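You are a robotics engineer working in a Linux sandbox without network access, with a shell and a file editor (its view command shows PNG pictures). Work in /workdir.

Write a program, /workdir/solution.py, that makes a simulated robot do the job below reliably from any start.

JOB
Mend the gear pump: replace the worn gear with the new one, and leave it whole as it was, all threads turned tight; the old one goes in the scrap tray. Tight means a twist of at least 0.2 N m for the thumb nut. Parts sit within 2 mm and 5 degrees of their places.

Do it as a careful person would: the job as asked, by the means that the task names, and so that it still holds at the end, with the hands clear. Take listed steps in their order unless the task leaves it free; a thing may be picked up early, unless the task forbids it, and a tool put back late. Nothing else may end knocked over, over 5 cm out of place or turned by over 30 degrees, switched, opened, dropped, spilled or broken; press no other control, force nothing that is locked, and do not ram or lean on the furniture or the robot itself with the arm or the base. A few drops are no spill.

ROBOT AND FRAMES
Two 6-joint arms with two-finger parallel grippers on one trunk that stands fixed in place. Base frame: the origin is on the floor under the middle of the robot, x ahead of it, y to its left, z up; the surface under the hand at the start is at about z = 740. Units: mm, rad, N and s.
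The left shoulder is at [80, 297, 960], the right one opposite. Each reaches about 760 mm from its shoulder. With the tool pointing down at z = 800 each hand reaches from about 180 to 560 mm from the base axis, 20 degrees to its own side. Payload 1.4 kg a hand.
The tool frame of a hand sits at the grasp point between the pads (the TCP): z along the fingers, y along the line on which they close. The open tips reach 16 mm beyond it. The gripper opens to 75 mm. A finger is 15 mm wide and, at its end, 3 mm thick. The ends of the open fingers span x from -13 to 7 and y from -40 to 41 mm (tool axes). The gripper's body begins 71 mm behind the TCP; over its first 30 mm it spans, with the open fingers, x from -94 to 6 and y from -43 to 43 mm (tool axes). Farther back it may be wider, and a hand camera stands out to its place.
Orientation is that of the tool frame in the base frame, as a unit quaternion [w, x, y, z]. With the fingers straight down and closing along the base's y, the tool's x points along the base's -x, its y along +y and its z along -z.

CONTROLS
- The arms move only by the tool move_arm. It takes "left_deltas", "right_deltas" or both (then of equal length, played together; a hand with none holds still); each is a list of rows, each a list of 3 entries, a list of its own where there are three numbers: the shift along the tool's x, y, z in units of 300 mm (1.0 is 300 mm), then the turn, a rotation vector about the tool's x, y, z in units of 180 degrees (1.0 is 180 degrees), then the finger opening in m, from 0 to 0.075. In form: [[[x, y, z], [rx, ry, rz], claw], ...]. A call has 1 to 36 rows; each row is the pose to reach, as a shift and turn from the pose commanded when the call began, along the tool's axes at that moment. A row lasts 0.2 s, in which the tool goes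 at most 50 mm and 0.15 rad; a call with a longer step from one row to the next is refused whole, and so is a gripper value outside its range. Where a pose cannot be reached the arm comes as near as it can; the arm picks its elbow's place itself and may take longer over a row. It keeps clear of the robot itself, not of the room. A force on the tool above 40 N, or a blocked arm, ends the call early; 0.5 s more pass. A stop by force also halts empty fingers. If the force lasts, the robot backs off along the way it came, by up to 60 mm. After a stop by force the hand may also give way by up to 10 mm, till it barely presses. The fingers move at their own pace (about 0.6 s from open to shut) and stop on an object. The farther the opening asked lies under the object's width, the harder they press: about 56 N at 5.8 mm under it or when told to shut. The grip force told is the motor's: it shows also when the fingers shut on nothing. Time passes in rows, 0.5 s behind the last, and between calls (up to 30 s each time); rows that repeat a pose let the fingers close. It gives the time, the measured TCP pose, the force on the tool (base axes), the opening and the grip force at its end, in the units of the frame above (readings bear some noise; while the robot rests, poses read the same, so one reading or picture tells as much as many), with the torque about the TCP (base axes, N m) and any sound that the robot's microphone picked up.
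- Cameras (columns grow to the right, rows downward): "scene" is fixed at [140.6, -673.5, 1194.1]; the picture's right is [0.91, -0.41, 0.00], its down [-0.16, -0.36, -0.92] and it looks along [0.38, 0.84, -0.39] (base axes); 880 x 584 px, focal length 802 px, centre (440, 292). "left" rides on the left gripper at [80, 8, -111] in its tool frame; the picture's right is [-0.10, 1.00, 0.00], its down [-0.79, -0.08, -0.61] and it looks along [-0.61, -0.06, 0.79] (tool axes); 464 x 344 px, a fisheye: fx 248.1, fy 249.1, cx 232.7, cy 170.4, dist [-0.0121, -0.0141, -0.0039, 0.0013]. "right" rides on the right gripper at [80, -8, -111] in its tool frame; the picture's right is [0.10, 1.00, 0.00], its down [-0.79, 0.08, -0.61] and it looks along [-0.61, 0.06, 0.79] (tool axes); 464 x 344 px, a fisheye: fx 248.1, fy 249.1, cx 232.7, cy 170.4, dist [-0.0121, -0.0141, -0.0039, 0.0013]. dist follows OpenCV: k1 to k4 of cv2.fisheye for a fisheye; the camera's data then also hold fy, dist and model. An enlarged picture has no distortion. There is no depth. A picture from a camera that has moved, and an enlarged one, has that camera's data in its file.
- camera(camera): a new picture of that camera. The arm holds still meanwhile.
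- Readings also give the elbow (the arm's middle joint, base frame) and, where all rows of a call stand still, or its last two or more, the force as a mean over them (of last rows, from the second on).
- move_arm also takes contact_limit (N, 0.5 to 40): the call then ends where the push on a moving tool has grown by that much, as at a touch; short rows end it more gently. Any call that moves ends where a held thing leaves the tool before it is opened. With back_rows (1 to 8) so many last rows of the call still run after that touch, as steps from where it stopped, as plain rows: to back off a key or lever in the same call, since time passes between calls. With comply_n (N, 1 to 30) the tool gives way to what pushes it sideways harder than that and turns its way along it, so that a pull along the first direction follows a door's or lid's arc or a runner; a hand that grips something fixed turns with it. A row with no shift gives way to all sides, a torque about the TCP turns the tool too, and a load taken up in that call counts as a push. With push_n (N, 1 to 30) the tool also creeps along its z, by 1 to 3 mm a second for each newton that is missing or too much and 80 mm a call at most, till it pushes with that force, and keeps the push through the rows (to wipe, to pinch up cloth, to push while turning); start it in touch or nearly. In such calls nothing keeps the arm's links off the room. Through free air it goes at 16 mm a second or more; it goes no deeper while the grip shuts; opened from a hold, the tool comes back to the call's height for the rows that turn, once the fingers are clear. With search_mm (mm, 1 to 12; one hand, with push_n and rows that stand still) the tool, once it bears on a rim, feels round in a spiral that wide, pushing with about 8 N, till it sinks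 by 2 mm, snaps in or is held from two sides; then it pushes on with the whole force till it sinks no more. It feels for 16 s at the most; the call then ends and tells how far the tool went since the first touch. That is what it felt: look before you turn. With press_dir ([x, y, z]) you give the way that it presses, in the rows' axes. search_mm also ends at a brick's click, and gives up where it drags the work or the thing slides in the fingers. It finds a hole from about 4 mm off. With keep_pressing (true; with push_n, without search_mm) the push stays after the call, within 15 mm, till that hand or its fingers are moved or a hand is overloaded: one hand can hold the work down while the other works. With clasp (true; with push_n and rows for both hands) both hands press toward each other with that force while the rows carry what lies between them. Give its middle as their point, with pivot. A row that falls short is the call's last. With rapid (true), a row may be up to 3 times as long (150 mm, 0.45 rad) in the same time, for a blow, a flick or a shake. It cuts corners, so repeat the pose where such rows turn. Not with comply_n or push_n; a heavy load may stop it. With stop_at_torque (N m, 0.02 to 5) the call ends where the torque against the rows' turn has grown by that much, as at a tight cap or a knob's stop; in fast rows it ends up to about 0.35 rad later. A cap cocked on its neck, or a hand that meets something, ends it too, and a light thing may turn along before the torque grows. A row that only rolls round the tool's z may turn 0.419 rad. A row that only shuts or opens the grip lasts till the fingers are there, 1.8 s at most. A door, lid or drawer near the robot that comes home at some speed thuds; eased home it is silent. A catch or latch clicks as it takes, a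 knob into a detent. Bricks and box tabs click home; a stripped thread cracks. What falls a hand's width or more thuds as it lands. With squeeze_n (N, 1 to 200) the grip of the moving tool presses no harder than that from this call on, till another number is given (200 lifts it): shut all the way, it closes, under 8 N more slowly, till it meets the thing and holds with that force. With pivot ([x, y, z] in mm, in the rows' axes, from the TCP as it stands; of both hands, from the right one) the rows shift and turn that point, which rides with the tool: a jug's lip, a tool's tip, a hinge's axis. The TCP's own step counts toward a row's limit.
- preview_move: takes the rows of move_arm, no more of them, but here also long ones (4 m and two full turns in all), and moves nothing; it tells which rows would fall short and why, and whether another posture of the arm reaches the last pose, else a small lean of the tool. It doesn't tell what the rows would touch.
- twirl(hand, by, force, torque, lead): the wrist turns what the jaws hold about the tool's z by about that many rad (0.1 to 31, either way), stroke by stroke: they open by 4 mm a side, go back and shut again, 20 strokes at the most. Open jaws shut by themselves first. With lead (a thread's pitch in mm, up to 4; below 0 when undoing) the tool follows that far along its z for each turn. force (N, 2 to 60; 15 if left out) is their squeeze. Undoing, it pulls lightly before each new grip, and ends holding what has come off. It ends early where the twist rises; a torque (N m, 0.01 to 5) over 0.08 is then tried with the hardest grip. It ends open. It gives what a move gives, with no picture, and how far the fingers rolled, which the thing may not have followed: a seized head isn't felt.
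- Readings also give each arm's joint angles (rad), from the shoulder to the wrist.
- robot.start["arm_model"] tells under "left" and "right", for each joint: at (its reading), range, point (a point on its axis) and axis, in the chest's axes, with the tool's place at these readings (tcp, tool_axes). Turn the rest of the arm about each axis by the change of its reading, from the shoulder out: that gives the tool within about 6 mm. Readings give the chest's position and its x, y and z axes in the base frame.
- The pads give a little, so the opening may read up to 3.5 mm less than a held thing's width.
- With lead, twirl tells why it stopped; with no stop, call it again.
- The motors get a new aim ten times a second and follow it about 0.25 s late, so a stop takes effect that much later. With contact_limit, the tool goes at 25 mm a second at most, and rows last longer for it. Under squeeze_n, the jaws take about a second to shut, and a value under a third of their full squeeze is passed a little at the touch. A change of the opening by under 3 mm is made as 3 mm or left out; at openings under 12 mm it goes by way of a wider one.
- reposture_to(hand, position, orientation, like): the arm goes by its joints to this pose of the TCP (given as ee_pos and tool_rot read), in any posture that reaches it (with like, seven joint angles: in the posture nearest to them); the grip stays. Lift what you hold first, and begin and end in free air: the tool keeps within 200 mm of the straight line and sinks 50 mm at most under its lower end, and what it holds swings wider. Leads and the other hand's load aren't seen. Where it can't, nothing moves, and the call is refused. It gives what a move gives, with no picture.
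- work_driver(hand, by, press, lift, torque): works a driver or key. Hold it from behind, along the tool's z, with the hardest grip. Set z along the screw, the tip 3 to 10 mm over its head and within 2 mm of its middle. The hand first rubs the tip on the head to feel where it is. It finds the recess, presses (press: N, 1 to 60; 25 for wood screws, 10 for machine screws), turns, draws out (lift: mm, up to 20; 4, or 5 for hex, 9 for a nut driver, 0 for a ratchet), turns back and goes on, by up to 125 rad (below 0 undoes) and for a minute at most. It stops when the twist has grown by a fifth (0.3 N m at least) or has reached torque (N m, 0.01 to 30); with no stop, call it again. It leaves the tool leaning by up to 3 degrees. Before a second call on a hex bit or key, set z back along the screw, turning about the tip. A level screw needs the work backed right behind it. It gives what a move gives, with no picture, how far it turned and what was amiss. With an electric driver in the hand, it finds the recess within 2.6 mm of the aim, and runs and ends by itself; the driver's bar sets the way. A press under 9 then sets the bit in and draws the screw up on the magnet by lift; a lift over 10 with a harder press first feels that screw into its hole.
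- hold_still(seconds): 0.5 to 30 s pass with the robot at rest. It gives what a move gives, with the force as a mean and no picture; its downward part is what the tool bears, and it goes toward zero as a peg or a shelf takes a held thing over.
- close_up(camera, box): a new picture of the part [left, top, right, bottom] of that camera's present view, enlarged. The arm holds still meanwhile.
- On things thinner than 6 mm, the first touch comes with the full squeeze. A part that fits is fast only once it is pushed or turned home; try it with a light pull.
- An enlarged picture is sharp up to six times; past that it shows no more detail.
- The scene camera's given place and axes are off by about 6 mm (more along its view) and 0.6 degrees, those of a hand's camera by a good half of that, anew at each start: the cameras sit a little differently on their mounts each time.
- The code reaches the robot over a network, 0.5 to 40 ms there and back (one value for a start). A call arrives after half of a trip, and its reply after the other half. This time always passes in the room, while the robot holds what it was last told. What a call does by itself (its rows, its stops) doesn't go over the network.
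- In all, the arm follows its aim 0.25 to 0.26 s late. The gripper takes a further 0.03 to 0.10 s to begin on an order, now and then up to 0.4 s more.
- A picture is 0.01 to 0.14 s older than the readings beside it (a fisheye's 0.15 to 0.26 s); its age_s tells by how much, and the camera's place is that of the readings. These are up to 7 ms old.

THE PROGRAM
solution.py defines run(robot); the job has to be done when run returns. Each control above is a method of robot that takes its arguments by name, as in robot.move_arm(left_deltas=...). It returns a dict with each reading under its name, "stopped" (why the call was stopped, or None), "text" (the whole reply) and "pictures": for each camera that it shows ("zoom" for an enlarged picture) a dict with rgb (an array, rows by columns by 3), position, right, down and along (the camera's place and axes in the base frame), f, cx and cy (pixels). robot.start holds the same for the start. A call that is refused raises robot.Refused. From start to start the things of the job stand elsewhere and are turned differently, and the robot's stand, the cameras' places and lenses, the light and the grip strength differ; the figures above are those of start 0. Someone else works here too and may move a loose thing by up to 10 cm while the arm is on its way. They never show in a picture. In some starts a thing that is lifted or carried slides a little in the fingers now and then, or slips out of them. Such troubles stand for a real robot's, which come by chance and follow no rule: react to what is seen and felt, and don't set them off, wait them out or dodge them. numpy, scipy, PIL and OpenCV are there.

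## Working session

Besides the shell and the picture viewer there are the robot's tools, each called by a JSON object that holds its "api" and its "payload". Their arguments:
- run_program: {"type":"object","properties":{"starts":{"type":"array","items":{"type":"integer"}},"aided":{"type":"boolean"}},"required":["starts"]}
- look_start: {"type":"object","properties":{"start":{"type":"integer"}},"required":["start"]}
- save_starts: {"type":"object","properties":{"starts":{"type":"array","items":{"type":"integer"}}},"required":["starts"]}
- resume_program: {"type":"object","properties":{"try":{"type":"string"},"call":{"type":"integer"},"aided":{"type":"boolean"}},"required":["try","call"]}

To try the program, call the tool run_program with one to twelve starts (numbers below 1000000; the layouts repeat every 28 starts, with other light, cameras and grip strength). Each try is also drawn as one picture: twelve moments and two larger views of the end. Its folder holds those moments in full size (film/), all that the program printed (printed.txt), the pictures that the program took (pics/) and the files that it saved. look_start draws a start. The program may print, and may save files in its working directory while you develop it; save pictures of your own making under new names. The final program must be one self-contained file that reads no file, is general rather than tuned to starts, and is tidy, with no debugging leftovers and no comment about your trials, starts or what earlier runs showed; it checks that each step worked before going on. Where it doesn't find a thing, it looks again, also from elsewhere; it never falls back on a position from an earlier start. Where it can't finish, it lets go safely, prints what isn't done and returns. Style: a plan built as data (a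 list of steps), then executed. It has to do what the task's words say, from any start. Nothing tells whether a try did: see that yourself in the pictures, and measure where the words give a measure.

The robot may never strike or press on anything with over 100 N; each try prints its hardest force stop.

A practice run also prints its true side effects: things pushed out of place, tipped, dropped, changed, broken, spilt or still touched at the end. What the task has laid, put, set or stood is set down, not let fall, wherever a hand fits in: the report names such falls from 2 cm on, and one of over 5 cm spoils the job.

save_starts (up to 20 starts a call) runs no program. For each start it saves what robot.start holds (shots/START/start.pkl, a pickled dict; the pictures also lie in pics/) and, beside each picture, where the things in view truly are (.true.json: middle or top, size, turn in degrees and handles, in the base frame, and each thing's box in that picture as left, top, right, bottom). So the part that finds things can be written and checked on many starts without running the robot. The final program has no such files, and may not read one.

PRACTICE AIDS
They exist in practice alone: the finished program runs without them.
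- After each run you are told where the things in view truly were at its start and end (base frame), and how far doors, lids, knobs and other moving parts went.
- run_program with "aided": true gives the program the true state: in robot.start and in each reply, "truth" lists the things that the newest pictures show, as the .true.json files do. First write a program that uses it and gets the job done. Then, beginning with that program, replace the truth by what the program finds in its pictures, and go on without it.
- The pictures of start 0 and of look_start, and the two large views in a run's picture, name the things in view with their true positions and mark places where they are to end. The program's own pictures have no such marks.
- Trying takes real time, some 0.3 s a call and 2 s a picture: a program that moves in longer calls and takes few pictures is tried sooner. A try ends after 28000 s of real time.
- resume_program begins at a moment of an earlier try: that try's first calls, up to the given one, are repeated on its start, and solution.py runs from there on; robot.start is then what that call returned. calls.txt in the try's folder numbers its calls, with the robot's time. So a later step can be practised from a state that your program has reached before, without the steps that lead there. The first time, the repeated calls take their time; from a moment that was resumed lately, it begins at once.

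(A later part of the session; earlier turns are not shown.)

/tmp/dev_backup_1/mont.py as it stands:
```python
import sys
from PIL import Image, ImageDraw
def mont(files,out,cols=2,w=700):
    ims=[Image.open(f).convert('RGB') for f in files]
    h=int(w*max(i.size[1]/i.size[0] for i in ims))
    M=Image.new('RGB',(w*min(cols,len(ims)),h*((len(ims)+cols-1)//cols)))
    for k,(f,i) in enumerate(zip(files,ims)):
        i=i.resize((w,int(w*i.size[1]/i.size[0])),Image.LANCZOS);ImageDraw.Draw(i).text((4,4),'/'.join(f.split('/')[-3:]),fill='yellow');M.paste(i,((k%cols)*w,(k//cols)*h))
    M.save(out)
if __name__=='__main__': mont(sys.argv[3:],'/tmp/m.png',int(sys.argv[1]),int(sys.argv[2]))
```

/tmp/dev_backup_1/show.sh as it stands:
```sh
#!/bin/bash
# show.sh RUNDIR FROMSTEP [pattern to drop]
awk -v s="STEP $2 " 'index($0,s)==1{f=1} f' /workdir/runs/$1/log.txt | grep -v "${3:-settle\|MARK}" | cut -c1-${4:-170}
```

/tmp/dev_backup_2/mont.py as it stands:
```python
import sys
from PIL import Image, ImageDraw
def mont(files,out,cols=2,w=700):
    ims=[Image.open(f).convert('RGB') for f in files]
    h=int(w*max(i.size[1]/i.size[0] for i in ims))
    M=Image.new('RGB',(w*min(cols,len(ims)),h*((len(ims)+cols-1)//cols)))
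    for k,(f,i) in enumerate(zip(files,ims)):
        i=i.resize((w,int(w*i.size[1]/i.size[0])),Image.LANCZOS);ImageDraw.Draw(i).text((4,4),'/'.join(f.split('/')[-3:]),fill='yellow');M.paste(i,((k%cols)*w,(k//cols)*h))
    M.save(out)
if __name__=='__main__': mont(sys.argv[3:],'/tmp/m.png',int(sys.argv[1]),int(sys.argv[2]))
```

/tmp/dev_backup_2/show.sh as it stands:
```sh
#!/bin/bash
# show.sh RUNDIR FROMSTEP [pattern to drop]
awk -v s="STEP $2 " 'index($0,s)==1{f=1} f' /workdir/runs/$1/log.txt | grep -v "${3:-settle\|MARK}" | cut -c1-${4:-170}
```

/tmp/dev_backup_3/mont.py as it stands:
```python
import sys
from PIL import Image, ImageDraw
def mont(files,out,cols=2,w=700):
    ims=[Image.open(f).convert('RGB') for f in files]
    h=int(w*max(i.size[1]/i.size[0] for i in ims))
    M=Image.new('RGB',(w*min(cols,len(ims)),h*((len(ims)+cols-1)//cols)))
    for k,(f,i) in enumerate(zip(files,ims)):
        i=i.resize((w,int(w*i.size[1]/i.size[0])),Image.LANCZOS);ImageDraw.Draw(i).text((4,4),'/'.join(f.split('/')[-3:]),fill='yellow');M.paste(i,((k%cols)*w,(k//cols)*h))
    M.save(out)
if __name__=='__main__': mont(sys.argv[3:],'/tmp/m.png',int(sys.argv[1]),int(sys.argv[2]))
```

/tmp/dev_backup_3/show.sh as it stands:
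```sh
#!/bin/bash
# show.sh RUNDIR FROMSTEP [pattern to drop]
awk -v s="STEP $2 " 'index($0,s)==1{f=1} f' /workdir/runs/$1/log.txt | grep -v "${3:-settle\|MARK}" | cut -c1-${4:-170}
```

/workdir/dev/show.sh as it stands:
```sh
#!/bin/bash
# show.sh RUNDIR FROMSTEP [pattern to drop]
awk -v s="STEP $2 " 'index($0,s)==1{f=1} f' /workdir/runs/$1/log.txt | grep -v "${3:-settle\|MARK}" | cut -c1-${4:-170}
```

{"api": "run_program", "payload": {"starts": [118,119,120,121,122,123,124,125,126,127]}}

```text
start 118: the program ran to its end; ended at 2648 s after 1487 calls; force stops 0; side effects: none; picture: runs/041_start118/film.png
truly, at the start (base frame, mm): new gear middle [555.0, 65.0, 768.0], turned 100.0 degrees; beige wear plate middle [438.0, 180.0, 786.0], turned -90.0 degrees; pump cover middle [438.0, 180.0, 801.0], turned -90.0 degrees; thumb nut middle [411.0, 226.0, 810.0], turned -90.0 degrees; thumb nut middle [465.0, 226.0, 810.0], turned -90.0 degrees; thumb nut middle [411.0, 134.0, 810.0], turned -90.0 degrees; thumb nut middle [465.0, 134.0, 810.0], turned -90.0 degrees; scrap top [538.0, -200.0, 744.0], turned -90.0 degrees; gear holder middle [418.0, -40.0, 749.0], turned -90.0 degrees; scrap tray middle [538.0, -200.0, 754.0], turned -90.0 degrees
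truly, at the end (base frame, mm): beige wear plate middle [438.0, 180.0, 786.0], turned -90.0 degrees; pump cover middle [438.0, 180.0, 801.0], turned -90.0 degrees; thumb nut middle [411.0, 226.0, 810.0], turned -87.0 degrees; thumb nut middle [465.0, 226.0, 810.0], turned -94.0 degrees; thumb nut middle [411.0, 134.0, 810.0], turned 173.0 degrees; thumb nut middle [465.0, 134.0, 810.0], turned 25.0 degrees; worn gear middle [538.0, -202.0, 772.0], turned -135.0 degrees; scrap top [538.0, -200.0, 744.0], turned -90.0 degrees; green lead middle [358.0, -538.0, 743.0]; green plug middle [477.0, -512.0, 747.0], turned -90.0 degrees; green plug middle [477.0, -564.0, 747.0], turned -90.0 degrees; yellow plug middle [474.0, -616.0, 747.0], turned -90.0 degrees; scrap tray middle [538.0, -200.0, 754.0], turned -90.0 degrees; gear holder middle [418.0, -40.0, 749.0], turned -90.0 degrees
While trying to take off thumb nut 1: the thumb nut slipped out of the fingers.
While trying to take off thumb nut 2: the thumb nut slipped out of the fingers.
While trying to take off the wear plate: the wear plate slipped out of the fingers.
While trying to take out the worn gear: the worn gear slipped out of the fingers.
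While trying to put the wear plate back: the wear plate slipped out of the fingers.
While trying to put the cover back: the cover slipped out of the fingers.
While trying to screw on thumb nut 3: the thumb nut slipped out of the fingers.
While trying to screw on thumb nut 2: the thumb nut slipped out of the fingers.
While trying to screw on thumb nut 4: the thumb nut slipped out of the fingers.

start 119: the program ran to its end; ended at 2082 s after 1105 calls; force stops 0; side effects: none; picture: runs/041_start119/film.png
truly, at the start (base frame, mm): new gear middle [288.0, 190.0, 759.0], turned 2.0 degrees; beige wear plate middle [438.0, 280.0, 786.0], turned -90.0 degrees; pump cover middle [438.0, 280.0, 801.0], turned -90.0 degrees; thumb nut middle [411.0, 326.0, 810.0], turned -90.0 degrees; thumb nut middle [465.0, 326.0, 810.0], turned -90.0 degrees; thumb nut middle [411.0, 234.0, 810.0], turned -90.0 degrees; thumb nut middle [465.0, 234.0, 810.0], turned -90.0 degrees; scrap top [538.0, -100.0, 744.0], turned -90.0 degrees; gear holder middle [368.0, 74.0, 749.0], turned -89.0 degrees; scrap tray middle [538.0, -100.0, 754.0], turned -90.0 degrees; leaflet middle [650.0, 286.0, 873.0], turned -82.0 degrees
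truly, at the end (base frame, mm): new gear middle [438.0, 262.0, 778.0], turned 165.0 degrees; beige wear plate middle [438.0, 280.0, 786.0], turned -89.0 degrees; pump cover middle [438.0, 280.0, 801.0], turned -89.0 degrees; thumb nut middle [411.0, 326.0, 810.0], turned 127.0 degrees; thumb nut middle [465.0, 326.0, 810.0], turned -103.0 degrees; thumb nut middle [411.0, 234.0, 810.0], turned -110.0 degrees; thumb nut middle [465.0, 234.0, 810.0], turned -95.0 degrees; worn gear middle [538.0, -101.0, 772.0], turned -135.0 degrees; scrap top [538.0, -100.0, 744.0], turned -90.0 degrees; green lead middle [359.0, -438.0, 743.0]; green plug middle [477.0, -412.0, 747.0], turned -90.0 degrees; green plug middle [477.0, -464.0, 747.0], turned -90.0 degrees; yellow plug middle [474.0, -516.0, 747.0], turned -90.0 degrees; gear holder middle [368.0, 74.0, 749.0], turned -89.0 degrees; leaflet middle [650.0, 286.0, 873.0], turned -82.0 degrees; scrap tray middle [538.0, -100.0, 754.0], turned -90.0 degrees
While trying to put the worn gear in the scrap tray: the worn gear slipped out of the fingers.

start 120: the program ran to its end; ended at 1950 s after 1256 calls; force stops 0; side effects: gp nut2 on the floor; picture: runs/041_start120/film.png
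truly, at the start (base frame, mm): new gear middle [268.0, 235.0, 768.0], turned -164.0 degrees; beige wear plate middle [388.0, 180.0, 786.0], turned -90.0 degrees; pump cover middle [388.0, 180.0, 801.0], turned -90.0 degrees; thumb nut middle [361.0, 226.0, 810.0], turned -90.0 degrees; thumb nut middle [415.0, 226.0, 810.0], turned -90.0 degrees; thumb nut middle [361.0, 134.0, 810.0], turned -90.0 degrees; thumb nut middle [415.0, 134.0, 810.0], turned -90.0 degrees; scrap top [488.0, -200.0, 744.0], turned -90.0 degrees; gear holder middle [368.0, -40.0, 749.0], turned -90.0 degrees; scrap tray middle [488.0, -200.0, 754.0], turned -90.0 degrees; leaflet middle [608.0, 106.0, 873.0], turned -92.0 degrees
truly, at the end (base frame, mm): beige wear plate middle [388.0, 180.0, 786.0], turned -90.0 degrees; pump cover middle [388.0, 179.0, 801.0], turned -90.0 degrees; thumb nut middle [427.0, 323.0, 752.0], turned -147.0 degrees; thumb nut middle [401.0, 390.0, 752.0], turned -132.0 degrees; thumb nut middle [339.0, 413.0, 752.0], turned -118.0 degrees; worn gear middle [488.0, -202.0, 772.0], turned -135.0 degrees; scrap top [488.0, -200.0, 744.0], turned -90.0 degrees; gear holder middle [368.0, -43.0, 749.0], turned -90.0 degrees; leaflet middle [610.0, 105.0, 873.0], turned -92.0 degrees; scrap tray middle [488.0, -200.0, 754.0], turned -90.0 degrees
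While trying to take off the wear plate: the wear plate slipped out of the fingers.
While trying to fit the new gear: the new gear has moved.
While trying to put the wear plate back: the wear plate slipped out of the fingers.
While trying to screw on thumb nut 1: the thumb nut slipped out of the fingers.
While trying to screw on thumb nut 1: the thumb nut was not seen where it had been.
While trying to screw on thumb nut 1: the thumb nut was not seen where it had been.
While trying to screw on thumb nut 1: neither arm can bring the thumb nut to its place.
While trying to screw on thumb nut 1: neither arm can bring the thumb nut to its place.
While trying to screw on thumb nut 1: neither arm can bring the thumb nut to its place.
FAILED at 16

start 121: the program ran to its end; ended at 2065 s after 1082 calls; force stops 0; side effects: none; picture: runs/041_start121/film.png
truly, at the start (base frame, mm): new gear middle [384.0, -228.0, 768.0], turned 108.0 degrees; beige wear plate middle [488.0, 80.0, 786.0], turned -90.0 degrees; pump cover middle [488.0, 80.0, 801.0], turned -90.0 degrees; thumb nut middle [461.0, 126.0, 810.0], turned -90.0 degrees; thumb nut middle [515.0, 126.0, 810.0], turned -90.0 degrees; thumb nut middle [461.0, 34.0, 810.0], turned -90.0 degrees; thumb nut middle [515.0, 34.0, 810.0], turned -90.0 degrees; scrap top [575.0, -135.0, 744.0], turned 91.0 degrees; gear holder middle [468.0, -140.0, 749.0], turned -90.0 degrees; scrap tray middle [575.0, -135.0, 754.0], turned 91.0 degrees
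truly, at the end (base frame, mm): new gear middle [488.0, 62.0, 778.0], turned 134.0 degrees; beige wear plate middle [488.0, 80.0, 786.0], turned -90.0 degrees; pump cover middle [488.0, 80.0, 801.0], turned -90.0 degrees; thumb nut middle [461.0, 126.0, 810.0], turned -98.0 degrees; thumb nut middle [515.0, 126.0, 810.0], turned 40.0 degrees; thumb nut middle [461.0, 34.0, 810.0], turned -106.0 degrees; thumb nut middle [515.0, 34.0, 810.0], turned -97.0 degrees; worn gear middle [575.0, -137.0, 772.0], turned -105.0 degrees; scrap top [575.0, -135.0, 744.0], turned 91.0 degrees; green lead middle [408.0, -638.0, 743.0]; gear holder middle [468.0, -140.0, 749.0], turned -90.0 degrees; green plug middle [527.0, -612.0, 747.0], turned -90.0 degrees; green plug middle [527.0, -664.0, 747.0], turned -90.0 degrees

start 122: the program ran to its end; ended at 2935 s after 2065 calls; force stops 0; side effects: gp nut2 on the floor; picture: runs/041_start122/film.png
truly, at the start (base frame, mm): new gear middle [525.0, -28.0, 759.0], turned 147.0 degrees; beige wear plate middle [538.0, 180.0, 786.0], turned -90.0 degrees; pump cover middle [538.0, 180.0, 801.0], turned -90.0 degrees; thumb nut middle [511.0, 226.0, 810.0], turned -90.0 degrees; thumb nut middle [565.0, 226.0, 810.0], turned -90.0 degrees; thumb nut middle [511.0, 134.0, 810.0], turned -90.0 degrees; thumb nut middle [565.0, 134.0, 810.0], turned -90.0 degrees; scrap top [638.0, -200.0, 744.0], turned -90.0 degrees; gear holder middle [443.0, -11.0, 749.0], turned -92.0 degrees
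truly, at the end (base frame, mm): beige wear plate middle [538.0, 180.0, 786.0], turned -90.0 degrees; pump cover middle [538.0, 180.0, 801.0], turned -90.0 degrees; thumb nut middle [417.0, 277.0, 752.0], turned -162.0 degrees; thumb nut middle [501.0, 390.0, 752.0], turned -9.0 degrees; thumb nut middle [265.0, 236.0, 11.0], turned 168.0 degrees; thumb nut middle [469.0, 329.0, 752.0], turned -89.0 degrees; worn gear middle [637.0, -202.0, 772.0], turned -123.0 degrees; scrap top [638.0, -200.0, 744.0], turned -90.0 degrees; gear holder middle [443.0, -11.0, 749.0], turned -92.0 degrees; green lead middle [458.0, -538.0, 743.0]; leaflet middle [755.0, 124.0, 873.0], turned -99.0 degrees; green plug middle [577.0, -512.0, 747.0], turned -90.0 degrees; green plug middle [577.0, -564.0, 747.0], turned -90.0 degrees; yellow plug middle [574.0, -616.0, 747.0], turned -90.0 degrees
While trying to stand the new gear up within reach: the new gear slipped out of the fingers.
While trying to take off thumb nut 1: the thumb nut slipped out of the fingers.
While trying to take off thumb nut 3: the thumb nut slipped out of the fingers.
While trying to put the worn gear in the scrap tray: the worn gear slipped out of the fingers.
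While trying to screw on thumb nut 1: the thumb nut was not seen where it had been.
While trying to screw on thumb nut 1: the thumb nut was not seen where it had been.
While trying to screw on thumb nut 1: the thumb nut was not seen where it had been.
While trying to screw on thumb nut 1: the thumb nut was not found.
While trying to screw on thumb nut 1: the thumb nut was not found.
While trying to screw on thumb nut 1: the thumb nut was not found.
FAILED at 16

start 123: the program ran to its end; ended at 2180 s after 1128 calls; force stops 0; side effects: none; picture: runs/041_start123/film.png
truly, at the start (base frame, mm): new gear middle [639.0, 52.0, 768.0], turned 165.0 degrees; beige wear plate middle [538.0, 230.0, 786.0], turned -90.0 degrees; pump cover middle [538.0, 230.0, 801.0], turned -90.0 degrees; thumb nut middle [511.0, 276.0, 810.0], turned -90.0 degrees; thumb nut middle [565.0, 276.0, 810.0], turned -90.0 degrees; thumb nut middle [511.0, 184.0, 810.0], turned -90.0 degrees; thumb nut middle [565.0, 184.0, 810.0], turned -90.0 degrees; scrap top [638.0, -150.0, 744.0], turned -90.0 degrees; gear holder middle [518.0, 10.0, 749.0], turned -90.0 degrees; scrap tray middle [638.0, -150.0, 754.0], turned -90.0 degrees
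truly, at the end (base frame, mm): new gear middle [538.0, 212.0, 778.0], turned 164.0 degrees; beige wear plate middle [538.0, 230.0, 786.0], turned -90.0 degrees; pump cover middle [538.0, 230.0, 801.0], turned -90.0 degrees; thumb nut middle [511.0, 276.0, 810.0], turned -106.0 degrees; thumb nut middle [565.0, 276.0, 810.0], turned 42.0 degrees; thumb nut middle [511.0, 184.0, 810.0], turned -120.0 degrees; thumb nut middle [565.0, 184.0, 810.0], turned -58.0 degrees; worn gear middle [636.0, -154.0, 772.0], turned -119.0 degrees; scrap top [638.0, -150.0, 744.0], turned -90.0 degrees; green lead middle [459.0, -488.0, 743.0]; green plug middle [577.0, -462.0, 747.0], turned -90.0 degrees; green plug middle [577.0, -514.0, 747.0], turned -90.0 degrees; yellow plug middle [574.0, -566.0, 747.0], turned -90.0 degrees
While trying to take off the wear plate: the wear plate slipped out of the fingers.

start 124: the program ran to its end; ended at 1270 s after 596 calls; force stops 0; side effects: none; picture: runs/041_start124/film.png
truly, at the start (base frame, mm): new gear middle [405.0, -205.0, 768.0], turned -75.0 degrees; beige wear plate middle [488.0, 180.0, 786.0], turned -90.0 degrees; pump cover middle [488.0, 180.0, 801.0], turned -90.0 degrees; thumb nut middle [461.0, 226.0, 810.0], turned -90.0 degrees; thumb nut middle [515.0, 226.0, 810.0], turned -90.0 degrees; thumb nut middle [461.0, 134.0, 810.0], turned -90.0 degrees; thumb nut middle [515.0, 134.0, 810.0], turned -90.0 degrees; scrap top [588.0, -200.0, 744.0], turned -90.0 degrees; gear holder middle [468.0, -40.0, 749.0], turned -90.0 degrees; leaflet middle [678.0, 134.0, 873.0], turned -89.0 degrees; scrap tray middle [588.0, -200.0, 754.0], turned -90.0 degrees
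truly, at the end (base frame, mm): steel gear middle [488.0, 198.0, 778.0], turned -90.0 degrees; new gear middle [466.0, 355.0, 768.0], turned -15.0 degrees; beige wear plate middle [488.0, 180.0, 786.0], turned -90.0 degrees; pump cover middle [401.0, 143.0, 755.0], turned -69.0 degrees; thumb nut middle [367.0, 242.0, 752.0], turned -160.0 degrees; thumb nut middle [439.0, 442.0, 752.0], turned -132.0 degrees; thumb nut middle [381.0, 312.0, 752.0], turned -134.0 degrees; thumb nut middle [396.0, 386.0, 752.0], turned -27.0 degrees; worn gear middle [488.0, 162.0, 778.0], turned -75.0 degrees; scrap top [588.0, -200.0, 744.0], turned -90.0 degrees; green lead middle [408.0, -538.0, 743.0]; green plug middle [527.0, -512.0, 747.0], turned -90.0 degrees; green plug middle [527.0, -564.0, 747.0], turned -90.0 degrees; yellow plug middle [524.0, -616.0, 747.0], turned -90.0 degrees; scrap tray middle [588.0, -200.0, 754.0], turned -90.0 degrees
While trying to take off thumb nut 2: the thumb nut slipped out of the fingers.
While trying to take off the cover: the cover slipped out of the fingers.
While trying to take off the cover: the cover lies where it can't be gripped.
While trying to take off the cover: the left arm stopped in row 20 (left hand): the arm was blocked; the commanded pose is now the measured one.
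While trying to take off the cover: the left arm stopped in row 15 (left hand): the arm was blocked; the commanded pose is now the measured one.
While trying to take off the cover: the left arm stopped in row 20 (left hand): the arm was blocked; the commanded pose is now the measured one.
While trying to take off the cover: the left arm stopped in row 21 (left hand): the arm was blocked; the commanded pose is now the measured one.
FAILED at 8

start 125: the program ran to its end; ended at 1803 s after 1182 calls; force stops 0; side effects: gp nut2 on the floor; picture: runs/041_start125/film.png
truly, at the start (base frame, mm): new gear middle [423.0, 179.0, 759.0], turned 15.0 degrees; beige wear plate middle [538.0, 230.0, 786.0], turned -90.0 degrees; pump cover middle [538.0, 230.0, 801.0], turned -90.0 degrees; thumb nut middle [511.0, 276.0, 810.0], turned -90.0 degrees; thumb nut middle [565.0, 276.0, 810.0], turned -90.0 degrees; thumb nut middle [511.0, 184.0, 810.0], turned -90.0 degrees; thumb nut middle [565.0, 184.0, 810.0], turned -90.0 degrees; scrap top [638.0, -150.0, 744.0], turned -90.0 degrees; gear holder middle [406.0, 27.0, 749.0], turned -98.0 degrees; leaflet middle [743.0, 265.0, 873.0], turned -91.0 degrees
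truly, at the end (base frame, mm): steel gear middle [538.0, 248.0, 778.0], turned -91.0 degrees; new gear middle [538.0, 212.0, 778.0], turned 76.0 degrees; beige wear plate middle [538.0, 230.0, 786.0], turned -90.0 degrees; pump cover middle [538.0, 230.0, 801.0], turned -90.0 degrees; thumb nut middle [432.0, 487.0, 752.0], turned -131.0 degrees; thumb nut middle [514.0, 373.0, 752.0], turned -122.0 degrees; thumb nut middle [245.0, 7.0, 11.0], turned 33.0 degrees; thumb nut middle [485.0, 440.0, 752.0], turned -62.0 degrees; worn gear middle [635.0, -153.0, 772.0], turned -118.0 degrees; scrap top [638.0, -150.0, 744.0], turned -90.0 degrees; gear holder middle [406.0, 27.0, 749.0], turned -98.0 degrees; leaflet middle [743.0, 265.0, 873.0], turned -91.0 degrees; green lead middle [459.0, -488.0, 743.0]; green plug middle [577.0, -462.0, 747.0], turned -90.0 degrees; green plug middle [577.0, -514.0, 747.0], turned -90.0 degrees; scrap tray middle [638.0, -150.0, 754.0], turned -90.0 degrees
While trying to take off thumb nut 1: the thumb nut slipped out of the fingers.
While trying to put the worn gear in the scrap tray: the worn gear slipped out of the fingers.
While trying to fit the new gear: the new gear slipped out of the fingers.
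While trying to screw on thumb nut 1: neither arm can bring the thumb nut to its place.
While trying to screw on thumb nut 1: neither arm can bring the thumb nut to its place.
While trying to screw on thumb nut 1: neither arm can bring the thumb nut to its place.
While trying to screw on thumb nut 1: neither arm can bring the thumb nut to its place.
While trying to screw on thumb nut 1: neither arm can bring the thumb nut to its place.
While trying to screw on thumb nut 1: neither arm can bring the thumb nut to its place.
FAILED at 16

start 126: the program ran to its end; ended at 2150 s after 1150 calls; force stops 0; side effects: none; picture: runs/041_start126/film.png
truly, at the start (base frame, mm): new gear middle [283.0, 145.0, 768.0], turned -27.0 degrees; beige wear plate middle [388.0, 280.0, 786.0], turned -90.0 degrees; pump cover middle [388.0, 280.0, 801.0], turned -90.0 degrees; thumb nut middle [361.0, 326.0, 810.0], turned -90.0 degrees; thumb nut middle [415.0, 326.0, 810.0], turned -90.0 degrees; thumb nut middle [361.0, 234.0, 810.0], turned -90.0 degrees; thumb nut middle [415.0, 234.0, 810.0], turned -90.0 degrees; scrap top [488.0, -100.0, 744.0], turned -90.0 degrees; gear holder middle [368.0, 60.0, 749.0], turned -90.0 degrees; scrap tray middle [488.0, -100.0, 754.0], turned -90.0 degrees; leaflet middle [597.0, 271.0, 873.0], turned -74.0 degrees
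truly, at the end (base frame, mm): beige wear plate middle [388.0, 280.0, 786.0], turned -91.0 degrees; pump cover middle [388.0, 280.0, 801.0], turned -90.0 degrees; thumb nut middle [361.0, 326.0, 810.0], turned 167.0 degrees; thumb nut middle [415.0, 326.0, 810.0], turned -94.0 degrees; thumb nut middle [361.0, 234.0, 810.0], turned 103.0 degrees; thumb nut middle [415.0, 234.0, 810.0], turned -112.0 degrees; worn gear middle [489.0, -103.0, 772.0], turned -150.0 degrees; scrap top [488.0, -100.0, 744.0], turned -90.0 degrees; green lead middle [309.0, -438.0, 743.0]; green plug middle [427.0, -412.0, 747.0], turned -90.0 degrees; green plug middle [427.0, -464.0, 747.0], turned -90.0 degrees; yellow plug middle [424.0, -516.0, 747.0], turned -90.0 degrees; leaflet middle [601.0, 272.0, 873.0], turned -75.0 degrees; gear holder middle [368.0, 60.0, 749.0], turned -90.0 degrees; scrap tray middle [488.0, -100.0, 754.0], turned -90.0 degrees
While trying to put the worn gear in the scrap tray: the worn gear slipped out of the fingers.
While trying to fit the new gear: the new gear slipped out of the fingers.
While trying to put the cover back: the cover slipped out of the fingers.
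While trying to screw on thumb nut 4: the thumb nut slipped out of the fingers.

start 127: the program ran to its end; ended at 3107 s after 1872 calls; force stops 0; side effects: none; picture: runs/041_start127/film.png
truly, at the start (base frame, mm): new gear middle [298.0, 132.0, 768.0], turned 128.0 degrees; beige wear plate middle [438.0, 280.0, 786.0], turned -90.0 degrees; pump cover middle [438.0, 280.0, 801.0], turned -90.0 degrees; thumb nut middle [411.0, 326.0, 810.0], turned -90.0 degrees; thumb nut middle [465.0, 326.0, 810.0], turned -90.0 degrees; thumb nut middle [411.0, 234.0, 810.0], turned -90.0 degrees; thumb nut middle [465.0, 234.0, 810.0], turned -90.0 degrees; scrap top [538.0, -100.0, 744.0], turned -90.0 degrees; gear holder middle [418.0, 60.0, 749.0], turned -90.0 degrees; scrap tray middle [538.0, -100.0, 754.0], turned -90.0 degrees; leaflet middle [636.0, 200.0, 873.0], turned -84.0 degrees
truly, at the end (base frame, mm): steel gear middle [438.0, 298.0, 778.0], turned -90.0 degrees; new gear middle [439.0, 260.0, 789.0], turned 165.0 degrees; beige wear plate middle [305.0, -39.0, 744.0], turned -47.0 degrees; pump cover middle [372.0, 559.0, 751.0], turned 30.0 degrees; thumb nut middle [373.0, 379.0, 752.0], turned -36.0 degrees; thumb nut middle [372.0, 431.0, 752.0], turned -95.0 degrees; thumb nut middle [419.0, 471.0, 752.0], turned -79.0 degrees; thumb nut middle [323.0, 474.0, 752.0], turned 11.0 degrees; worn gear middle [537.0, -100.0, 772.0], turned -162.0 degrees; scrap top [538.0, -100.0, 744.0], turned -90.0 degrees; leaflet middle [639.0, 199.0, 873.0], turned -84.0 degrees; green lead middle [359.0, -438.0, 743.0]; gear holder middle [418.0, 60.0, 749.0], turned -90.0 degrees; green plug middle [477.0, -412.0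, 747.0], turned -90.0 degrees; green plug middle [477.0, -464.0, 747.0], turned -90.0 degrees; yellow plug middle [474.0, -516.0, 747.0], turned -90.0 degrees
While trying to take off thumb nut 2: the thumb nut slipped out of the fingers.
While trying to take off thumb nut 4: the thumb nut slipped out of the fingers.
While trying to take off the wear plate: the wear plate slipped out of the fingers.
While trying to put the worn gear in the scrap tray: the worn gear was not seen where it had been.
While trying to fit the new gear: the new gear slipped out of the fingers.
While trying to fit the new gear: the new gear was not found.
While trying to fit the new gear: the new gear was not found.
While trying to fit the new gear: the new gear was not found.
While trying to fit the new gear: the new gear was not found.
While trying to fit the new gear: the new gear was not found.
FAILED at 13
```

```bash
cd /workdir/dev; for r in 125 122; do echo "=== $r"; ./show.sh 041_start$r 4 'settle\|MARK\|slide\|sight 0\|stroke\|closed on' 160 | awk '/^STEP 5 /{exit} {print}' | tail -22; ./show.sh 041_start$r 16 'settle\|MARK\|slide\|sight 0\|stroke\|closed on\|colour' 160 | head -24; done
```

```text
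=== 125
  look thumb nut False 0.32 137/137 at [ 391.36 -603.92  748.53] tilt 73 yaw 78
  look thumb nut False 0.30 116/116 at [ 559.   -590.65  748.09] tilt 67 yaw 138
    colour 0.23 taken False
  look thumb nut False 0.53 165/165 at [714.58  66.95 746.91] tilt 74 yaw -121
  look thumb nut False 0.48 165/165 at [709.44 336.89 745.37] tilt 64 yaw 66
    colour 0.00 taken False
  look thumb nut False 0.58 125/152 at [661.82 248.31 753.43] tilt 95 yaw 76
  look thumb nut False 0.31 140/151 at [ 560.41 -565.87  757.15] tilt 95 yaw -2
  look thumb nut False 0.29 140/152 at [ 560.87 -567.13  756.22] tilt 95 yaw -1
  look thumb nut False 0.32 126/127 at [ 403.32 -595.19  745.9 ] tilt 68 yaw 94
  look thumb nut False 0.33 75/115 at [ 595.35 -543.24  747.37] tilt 72 yaw 148
  look thumb nut False 0.27 115/116 at [ 559.62 -631.88  747.61] tilt 66 yaw 148
  look thumb nut False 0.16 144/148 at [ 482.5  -620.23  748.47] tilt 76 yaw 177
  look thumb nut False 0.22 118/115 at [ 590.28 -579.91  745.01] tilt 63 yaw 109
  look thumb nut False 0.29 115/116 at [ 574.07 -580.27  743.92] tilt 67 yaw 139
  look thumb nut False 0.37 121/164 at [426.18 385.52 748.31] tilt 90 yaw 160
  look thumb nut False 0.23 108/127 at [ 559.8  -560.83  749.64] tilt 79 yaw -4
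  look thumb nut False 0.29 114/117 at [ 593.52 -636.71  745.28] tilt 63 yaw 142
  look thumb nut False 0.21 136/137 at [ 562.14 -635.77  746.01] tilt 70 yaw 157
  look thumb nut False 0.28 116/124 at [ 525.77 -524.97  746.99] tilt 71 yaw 141
    colour 0.72 taken False
  look thumb nut True 0.53 103/105 at [ 590.62 -613.22  763.17] tilt 158 yaw -175
STEP 16 screw on thumb nut 1 call 1182 t 1803.2
  direct thumb nut cost inf [0. 0.]
TROUBLE neither arm can bring the thumb nut to its place
  direct thumb nut cost inf [0. 0.]
TROUBLE neither arm can bring the thumb nut to its place
  direct thumb nut cost inf [0. 0.]
TROUBLE neither arm can bring the thumb nut to its place
  direct thumb nut cost inf [0. 0.]
TROUBLE neither arm can bring the thumb nut to its place
  direct thumb nut cost inf [0. 0.]
TROUBLE neither arm can bring the thumb nut to its place
  direct thumb nut cost inf [0. 0.]
TROUBLE neither arm can bring the thumb nut to its place
=== 122
  look thumb nut False 0.28 116/116 at [ 590.64 -650.44  748.2 ] tilt 69 yaw 135
  look thumb nut False 0.24 116/116 at [ 453.5  -609.58  745.61] tilt 66 yaw 122
  look thumb nut False 0.25 151/151 at [ 468.66 -577.15  758.29] tilt 101 yaw -32
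    colour 0.23 taken False
  look thumb nut False 0.49 167/167 at [709.07 -93.33 744.49] tilt 72 yaw -134
  look thumb nut False 0.44 164/163 at [316.99 201.28 750.58] tilt 87 yaw 0
    colour 0.00 taken False
  look thumb nut False 0.63 108/163 at [694.52 153.42 749.13] tilt 79 yaw -120
  look thumb nut False 0.20 129/125 at [ 408.03 -575.17  745.87] tilt 65 yaw 132
  look thumb nut False 0.25 150/148 at [ 559.89 -623.77  756.38] tilt 100 yaw 103
  look thumb nut False 0.20 127/130 at [ 486.5  -628.77  744.66] tilt 70 yaw 134
  look thumb nut False 0.27 124/126 at [ 583.64 -632.79  744.86] tilt 66 yaw 161
  look thumb nut False 0.28 137/135 at [ 386.55 -638.99  741.62] tilt 20 yaw 5
  look thumb nut False 0.18 119/126 at [ 446.23 -618.34  746.87] tilt 70 yaw 120
  look thumb nut False 0.41 91/116 at [673.41 319.35 744.27] tilt 60 yaw -143
    colour 0.18 taken False
  look thumb nut False 0.48 151/164 at [318.   190.31 746.89] tilt 76 yaw -0
    colour 0.81 taken False
  look thumb nut True 0.52 106/167 at [463.7  486.03 752.55] tilt 91 yaw -25
  sight FAILED 0.37 1100
  sight FAILED 0.38 1100
  fallen thumb nut 0.00 0 at [ 0.  0. 18.] tilt 0
STEP 16 screw on thumb nut 1 call 1061 t 1678.1
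  direct thumb nut cost inf [0. 0.]
  relay thumb nut by left to [452. 436. 740.] 71 cost 1.45 [-25.32   5.  ] (19.5, 25, 8, False, 0, 0, 20) goal pitch 25.0
  look thumb nut False 0.09 135/135 at [473.65 482.49 751.83] tilt 91 yaw -25
  look thumb nut False 0.10 121/119 at [480.75 478.94 745.86] tilt 70 yaw -25
TROUBLE the thumb nut was not seen where it had been
  look thumb nut False 0.31 132/114 at [ 688.36 -102.96  744.68] tilt 66 yaw 123
  look thumb nut False 0.44 159/168 at [ 726.39 -125.99  748.73] tilt 70 yaw -138
  look thumb nut False 0.44 158/163 at [311.6  244.08 752.46] tilt 86 yaw -0
   STOP right right hand out of reach, approached as far as the arm can: row 12 (row 12: joint 4 at its end (1 is at the shoulder); short by 30.0 mm and 0.017 r
  fallen thumb nut 0.00 0 at [ 0.  0. 18.] tilt 0
  look thumb nut False 0.31 122/132 at [681.45 -75.53 747.65] tilt 77 yaw -106
  look thumb nut False 0.47 167/167 at [712.97 179.9  748.94] tilt 76 yaw 42
  look thumb nut False 0.50 156/156 at [ 725.68 -135.01  748.02] tilt 69 yaw -140
  look thumb nut False 0.53 157/156 at [684.26 -86.57 745.44] tilt 73 yaw -132
  look thumb nut False 0.38 113/124 at [748.42 283.65 755.47] tilt 96 yaw -78
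  look thumb nut False 0.53 167/167 at [ 725.26 -121.61  748.88] tilt 73 yaw -133
  look thumb nut False 0.52 167/167 at [748.85 -29.01 750.67] tilt 72 yaw -135
  look thumb nut False 0.27 109/118 at [ 708.47 -107.02  745.79] tilt 69 yaw 110
  look thumb nut False 0.69 124/131 at [466.57 335.49 739.01] tilt 3 yaw -2
   STOP right right hand out of reach, approached as far as the arm can: row 12 (row 12: joint 4 at its end (1 is at the shoulder); short by 6.0 mm and 0.0 rad)
  fallen thumb nut 0.00 0 at [ 0.  0. 18.] tilt 0
  look thumb nut False 0.31 121/120 at [ 576.32 -580.57  745.66] tilt 69 yaw 127
  look thumb nut False 0.43 154/149 at [737.86 159.03 753.22] tilt 96 yaw -91
```

```bash
cd /workdir/dev; for r in 125 122; do echo "=== $r"; grep DROPS ../runs/041_start$r/log.txt; grep -A5 -B5 -m1 "SLIP thumb" ../runs/041_start$r/log.txt | cut -c1-150; done; echo == 120;  grep DROPS ../runs/041_start120/log.txt; ./show.sh 041_start120 16 'settle\|MARK\|slide\|sight 0\|stroke\|colour' 150 | head -12; echo; echo == 124; ./show.sh 041_start124 8 'settle\|MARK\|slide\|sight 0\|stroke\|colour' 170 | head -32
```

```text
=== 125
DROPS {4: 5, 12: 20, 13: 16, 17: 29}
  stroke z 63.5 rose 1.3 [-0.6  1.6  0.9  0.6  0.5 -0.2] [-5.8  1.9 -3.6] [-0.09 -0.31  0.  ]
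    settle 0 True [-0.2  1.2 -1.6  0.3 -0.1  0. ] trim [ 0.4  0.5 -1.1  0.1  0.4 -0.1]
  closed on thumb nut w 24.9 F [-7.2  1.5 -0.3] [ 0.01 -0.03  0.01]
  stroke z 64.1 rose 8.6 [ 4.2 -0.1  9.3 -0.2 -1.2 -0.4] [-2.9  1.8 -0.3] [ 0.01 -0.01 -0.02]
    settle 0 True [ 0.8 -1.6  3.  -0.2 -0.3 -0.1] trim [ 0.4  0.5 -1.1  0.1  0.4 -0.1]
   SLIP thumb nut at [506.21 238.31 831.03] since 176.7 from [512.81 185.45 804.1 ] call 182
TROUBLE the thumb nut slipped out of the fingers
  sight 0.61 1087 corr [-0.5  0.3  0.3  0.2  0.  -0.3]
  sight 0.58 1120 corr [ 1.2 -1.8 -0.2 -0.4 -0.4 -0.1]
  sight 0.69 1148 corr [ 0.6  2.3  0.2  0.2  0.1 -0. ]
  sight 0.63 1107 corr [ 0.9 -1.5 -0.2  0.  -0.3 -0.3]
=== 122
DROPS {4: 2, 6: 8, 12: 10, 19: 24}
  stroke z 63.5 rose 1.7 [ 0.7  0.2 -0.1 -0.2  0.4 -0.5] [ 4.7 -2.  -3. ] [-0.04 -0.07  0.  ]
    settle 0 True [ 0.   1.1  0.6  0.1 -0.4  0.1] trim [ 0.4  1.1 -2.3  0.1  0.3 -0.1]
  closed on thumb nut w 24.8 F [ 1.1 -0.8  0.8] [0.03 0.   0.03]
  stroke z 64.1 rose 11.2 [ 5.  -0.3  9.7 -0.4 -1.6 -0.5] [-3.   2.5 -0.8] [ 0.   -0.06 -0.02]
    settle 1 True [-0.4 -0.9  0.  -0.2 -0.1  0.1] trim [ 0.2  0.2  0.7  0.   0.3 -0. ]
   SLIP thumb nut at [508.49 149.19 824.49] since 180.6 from [512.9 135.  804.1] call 213
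TROUBLE the thumb nut slipped out of the fingers
  sight 0.59 1081 corr [-1.4 -1.   0.6  0.1  0.3 -0.4]
  sight 0.58 1118 corr [ 1.7  0.3  0.4  0.1 -0.6 -0.1]
  sight 0.67 1119 corr [ 0.2  2.1 -0.5 -0.4  0.4  0.1]
  sight 0.62 906 corr [ 0.6 -1.1  0.7  0.4 -0.3 -0.2]
== 120
DROPS {9: 4, 14: 21, 16: 28, 19: 16}
STEP 16 screw on thumb nut 1 call 722 t 1311.3
  direct thumb nut cost 0.78 [15.01 15.  ]
  look thumb nut True 0.80 135/135 at [357.24 350.93 740.33] tilt 1 yaw 147
  look thumb nut True 0.84 136/135 at [356.96 350.92 740.41] tilt 1 yaw 149
  closed on thumb nut w 24.9 F [ 0.9 -0.5  1.7] [0.04 0.03 0.03]
  lifted [-2.8 -0.5 13.2 -0.1  0.7  0.1] [ 4.1  0.2 -2.8]
  held thumb nut 0.79 103 moved [-0.1 -0.   0.6 -0.2 -0.3 -0.6] tilt 0.5 w 24.9
  line up [ -0.3  -1.1 -22.3   0.2   0.5   0. ]
  held thumb nut 0.82 109 moved [ 1.6 -0.   6.4  0.2 -0.7 -0.7] tilt 0.3 w 24.8
  line up [ 0.5  1.8 -8.2 -0.2  0.3 -0. ]
  held thumb nut 0.82 109 moved [-0.2  0.   0.3 -0.1 -0.  -0.4] tilt 0.1 w 24.8
  line up [ -0.2  -0.6 -16.9   0.1   0.1   0. ]

== 124
STEP 8 take off the cover call 353 t 810.4
  relay cover by left to [364.  28. 740.] 0 cost 1.56 [-90.53  15.  ] (18.5, 26, 8.5, False, 0, 0, 20) goal pitch 15.0
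  closed on cover w 25.9 F [ 1.7 -0.1  1.4] [ 0.08  0.23 -0.01]
  lifted [-0.5 -0.1  7.6 -0.   0.2 -0. ] [-0.5  0.6 -8.2]
   SLIP cover at [479.46 150.18 843.55] since 9.0 from [494.69 179.3  790.  ] call 373
TROUBLE the cover slipped out of the fingers
  fallen cover 0.52 1597 at [407.98 143.3  751.54] tilt 4
  look cover False 0.67 405/402 at [409.41 141.61 743.28] tilt 2 yaw 20
  look cover False 0.16 243/242 at [330.46 517.39 762.06] tilt 175 yaw -123
  look cover False 0.25 226/226 at [ 264.25 -234.12  763.24] tilt 177 yaw -33
  fallen cover 0.56 1607 at [407.53 143.87 752.13] tilt 3
  look cover False 0.14 268/268 at [323.91 631.01 761.93] tilt 176 yaw -97
  look cover False 0.65 402/409 at [410.22 144.91 740.97] tilt 3 yaw 21
  look cover False 0.03 193/256 at [693.81 543.05 762.23] tilt 175 yaw 71
  sight FAILED 0.25 730
   STOP left left hand out of reach, approached as far as the arm can: row 14 (row 14: joint 6 at its end (1 is at the shoulder); short by 21.0 mm and 0.017 rad)
  sight FAILED 0.22 178
  sight FAILED 0.23 181
  sight FAILED 0.00 0
  sight FAILED 0.00 0
  fallen cover 0.30 914 at [271.03 556.91 775.74] tilt 122
   STOP left left hand out of reach, approached as far as the arm can: row 13 (row 13: the arm would meet the robot's body; short by 18.0 mm and 0.017 rad)
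  sight FAILED 0.39 47
  sight FAILED 0.48 48
  sight FAILED 0.78 46
  sight FAILED 0.78 46
  fallen cover 0.28 976 at [264.88 551.67 775.9 ] tilt 128
TROUBLE the cover lies where it can't be gripped
  look cover False 0.02 389/386 at [740.05 572.9  740.68] tilt 4 yaw 138
  look cover False 0.13 289/288 at [265.24 592.86 760.09] tilt 175 yaw -102
  look cover False 0.22 193/212 at [700.7   31.22 761.56] tilt 173 yaw 151
  sight FAILED 0.00 0
```

```bash
cd /workdir/dev; ./show.sh 041_start124 8 'settle\|MARK\|slide\|sight 0\|stroke' 120 | sed -n 7,11p; echo == 127; ./show.sh 041_start127 13 'settle\|MARK\|sight 0\|stroke' 130 | grep -A14 -B6 SLIP | head -34; echo == 120; ./show.sh 041_start120 16 'settle\|MARK\|sight 0\|stroke\|colour' 150 | sed -n 13,20p; cat drops.py
```

```text
  fallen cover 0.52 1597 at [407.98 143.3  751.54] tilt 4
    colour 0.49 taken False
    colour 0.18 taken False
  look cover False 0.67 405/402 at [409.41 141.61 743.28] tilt 2 yaw 20
  look cover False 0.16 243/242 at [330.46 517.39 762.06] tilt 175 yaw -123
== 127
    colour 0.67 taken False
  look new gear True 0.66 261/261 at [299.63 132.33 741.  ] tilt 1 yaw 8
  closed on new gear w 11.2 F [0.4 0.3 0.7] [0.01 0.01 0.03]
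  lifted [-1.7  1.2 13.3  0.3  0.5  0. ] [ 1.  -0.1 -3.3]
  held new gear 0.70 196 moved [-0.5  0.2  0.9  0.1  1.1  0.3] tilt 1.1 w 11.2
  line up [  2.6   3.4 -69.7   0.1  -1.    1.4]
   SLIP new gear at [438.38 264.   819.45] since 13.4 from [299.63 132.33 741.  ] call 678
TROUBLE the new gear slipped out of the fingers
  fallen new gear 0.23 1028 at [439.93 261.   786.93] tilt 71
    colour 0.57 taken False
  fallen new gear 0.20 1022 at [440.31 261.48 786.93] tilt 73
    colour 0.53 taken False
  look new gear False 0.34 318/317 at [723.32 194.65 757.72] tilt 82 yaw -88
  look new gear False 0.28 218/220 at [ 682.84 -639.16  759.69] tilt 89 yaw 43
    colour 0.16 taken False
  look new gear False 0.49 181/311 at [674.5  -47.06 744.24] tilt 39 yaw 18
   STOP left left hand out of reach, approached as far as the arm can: row 13 (row 13: joint 4 at its end (1 is at the shoulder); 
  fallen new gear 0.00 0 at [ 0.  0. 24.] tilt 0
  look new gear False 0.33 309/311 at [607.5  342.14 758.57] tilt 93 yaw 90
    colour 0.08 taken False
  look new gear False 0.48 281/312 at [674.93  -4.29 743.12] tilt 36 yaw 1
== 120
  slide stalls 0 push 0.0 height 16.8 [ 0.2  0.6  1.9 -0.1 -0.1 -0. ] [ 0.1 -0.1  0.4]
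  slide stalls 1 push 0.5 height 16.1 [-0.   0.4  1.3 -0.1 -0.1 -0. ] [-0.2  0.   0.1]
  slide stalls 1 push 0.5 height 15.0 [-1.   0.7  0.9 -0.1  0.1  0. ] [0.2 0.4 0. ]
  slide stalls 1 push 0.5 height 14.1 [-0.8  0.2  1.1 -0.1  0.1  0. ] [-1.1  0.4  0.2]
  slide stalls 1 push 0.5 height 14.0 [-0.9 -0.3  1.9  0.1 -0.1 -0.2] [0.5 0.9 0.7]
  slide stalls 2 push 1.0 height 14.1 [-0.4  0.2  2.   0.2  0.3  0. ] [-1.6  0.4  1. ]
  slide stalls 3 push 1.5 height 13.8 [-0.5  0.2  1.8  0.2  0.2  0.1] [-1.8  0.4  2.3]
  slide stalls 4 push 1.5 height 13.8 [-0.2  0.5  2.   0.2  0.   0. ] [-0.6  0.3  2.9]
import sys,glob,re
for run in sys.argv[1:]:
  for d in sorted(glob.glob(f'/workdir/runs/{run}_*'),key=lambda s:int(s.split('start')[-1])):
    L=open(d+'/log.txt').read().split('\n');step=None
    failed='FAILED' in open(d+'/printed.txt').read() or 'Not done' in open(d+'/printed.txt').read()
    for i,l in enumerate(L):
        if l.startswith('STEP'): step=int(l.split()[1])
        m=re.match(r'   SLIP (.*) at \[(.*?)\].*call (\d+)',l)
        if m:
            name=m.group(1);out=[];n=0
            for k in L[i+2:]:
                if k.startswith('STEP') or 'SLIP' in k: break
                a=re.match(rf'  (fallen|look) {name} (True )?(\d\.\d\d).*at \[(.*?)\] tilt (\d+)',k)
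                if a and (a.group(1)=='fallen' or not any(o.startswith('look') for o in out)): out.append(f"{a.group(1)} {a.group(3)} z{float(a.group(4).split()[2])-740:.0f} t{a.group(5)}")
                if k.startswith('TROUBLE'): out.append('T:'+' '.join(k.split()[-3:]))
            print(d.split('/')[-1].replace('start',''),'FAIL' if failed else 'ok  ',step,name.split()[-1] if 'gear' not in name else name[:4],'#'+m.group(3),'|','; '.join(out)[:170])
```

```bash
cd /workdir/runs; ls 041_start124/o | grep "jpg" | awk -F_ '$1>373' | grep -v sight | head -6 | tr '\n' ' '; ls 041_start127/o | grep "fallen.*jpg" | tail -n +1 | cut -c1-4 | uniq | tr '\n' ' '
```

```text
0392_fallen0.jpg 0392_fallen1.jpg 0392_fallen2.jpg 0392_fallen3.jpg 0397_cover.jpg 0398_cover.jpg 0177 0310 0410 0427 0473 0490 0697 0714 0739 0763 0788 0818 0929 0946 0971 0995 1020 1050 1160 1177 1202 1226 1251 1281 1392 1409 1434 1458 1483 1513 1623 1640 1665 1689 1714 1744 1855 1872 
```

```bash
cd /workdir/runs; python ../dev/mont.py 4 320 041_start124/o/0392_fallen[01].jpg 041_start124/o/0392_fallen2.jpg 041_start124/o/0397_cover.jpg 041_start127/o/0714_fallen?.jpg; cat ../dev/b2.sh ../dev/b2.py /tmp/v1.py
```

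```text
export OMP_NUM_THREADS=1 OPENBLAS_NUM_THREADS=1; python /workdir/dev/b2.py 0 "$1" "$2" > /tmp/o0 2>&1 & python /workdir/dev/b2.py 1 "$1" "$2" > /tmp/o1 2>&1; wait; cat /tmp/o0 /tmp/o1 | sort -n | sed 's/thumb nut/nut/;s/fallen //;s/taken False//;s/  */ /g'
exec(open('/workdir/dev/bench.py').read())
part=int(sys.argv[1]);names=sys.argv[2].split(',');ims=[]
for i,(run,n,m,name,f,l) in enumerate(cases(sys.argv[3].split(','),names)):
    if i%2!=part: continue
    job,arm,views,thing,old,bl=setup(run,n,m,name,f);t0=time.time()
    if name=='cover': job.cover=thing
    about=np.array([*views[3].at_height(np.array([232.,232.]),TABLE+30)[:2],TABLE]);Q=views[::-1];out=[]
    def cv(*a):
        v=Q.pop(0);arm.error[:]=0;arm.read=v.place@inverse(arm.mount);arm.width=75;return v
    arm.close_view=cv;job.travel=job.sight=lambda *a:None;job.right=arm
    log=lambda *a:out.append(' '.join(map(str,a)));shot=lambda *a:None
    job.find_fallen(thing,about,False)
    print(i,run.replace('start',''),n,'FOUND' if not thing.lost else 'lost ',' '.join(out).strip(),f'{time.time()-t0:.0f}s |',l[len(name)+7:],flush=True)
    row=[]
    for v in views[:2]:
        if thing.lost: row.append(v.rgb);continue
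        h=116 if thing.round else 232
        u=np.int32(v.project(thing.middle)*2).clip(h,928-h);im=overlay(v,thing.parts,thing.frame,bl,up=2)
        row.append(cv2.resize(im[u[1]-h:u[1]+h,u[0]-h:u[0]+h],(464,464)))
    ims.append(np.hstack(row));cv2.putText(ims[-1],f'{i}',(5,30),0,1,(255,255,0),2)
pickle.dump(ims,open(f'/tmp/ims{part}.pkl','wb'))
import pickle,sys,numpy as np
exec(open('/workdir/dev/offjob.py').read())
A,B=(pickle.load(open(f'/tmp/ims{k}.pkl','rb')) for k in (0,1))
ims=[(A,B)[i%2][i//2] for i in map(int,sys.argv[1:])]
tile(ims,cols=3,w=500)
```

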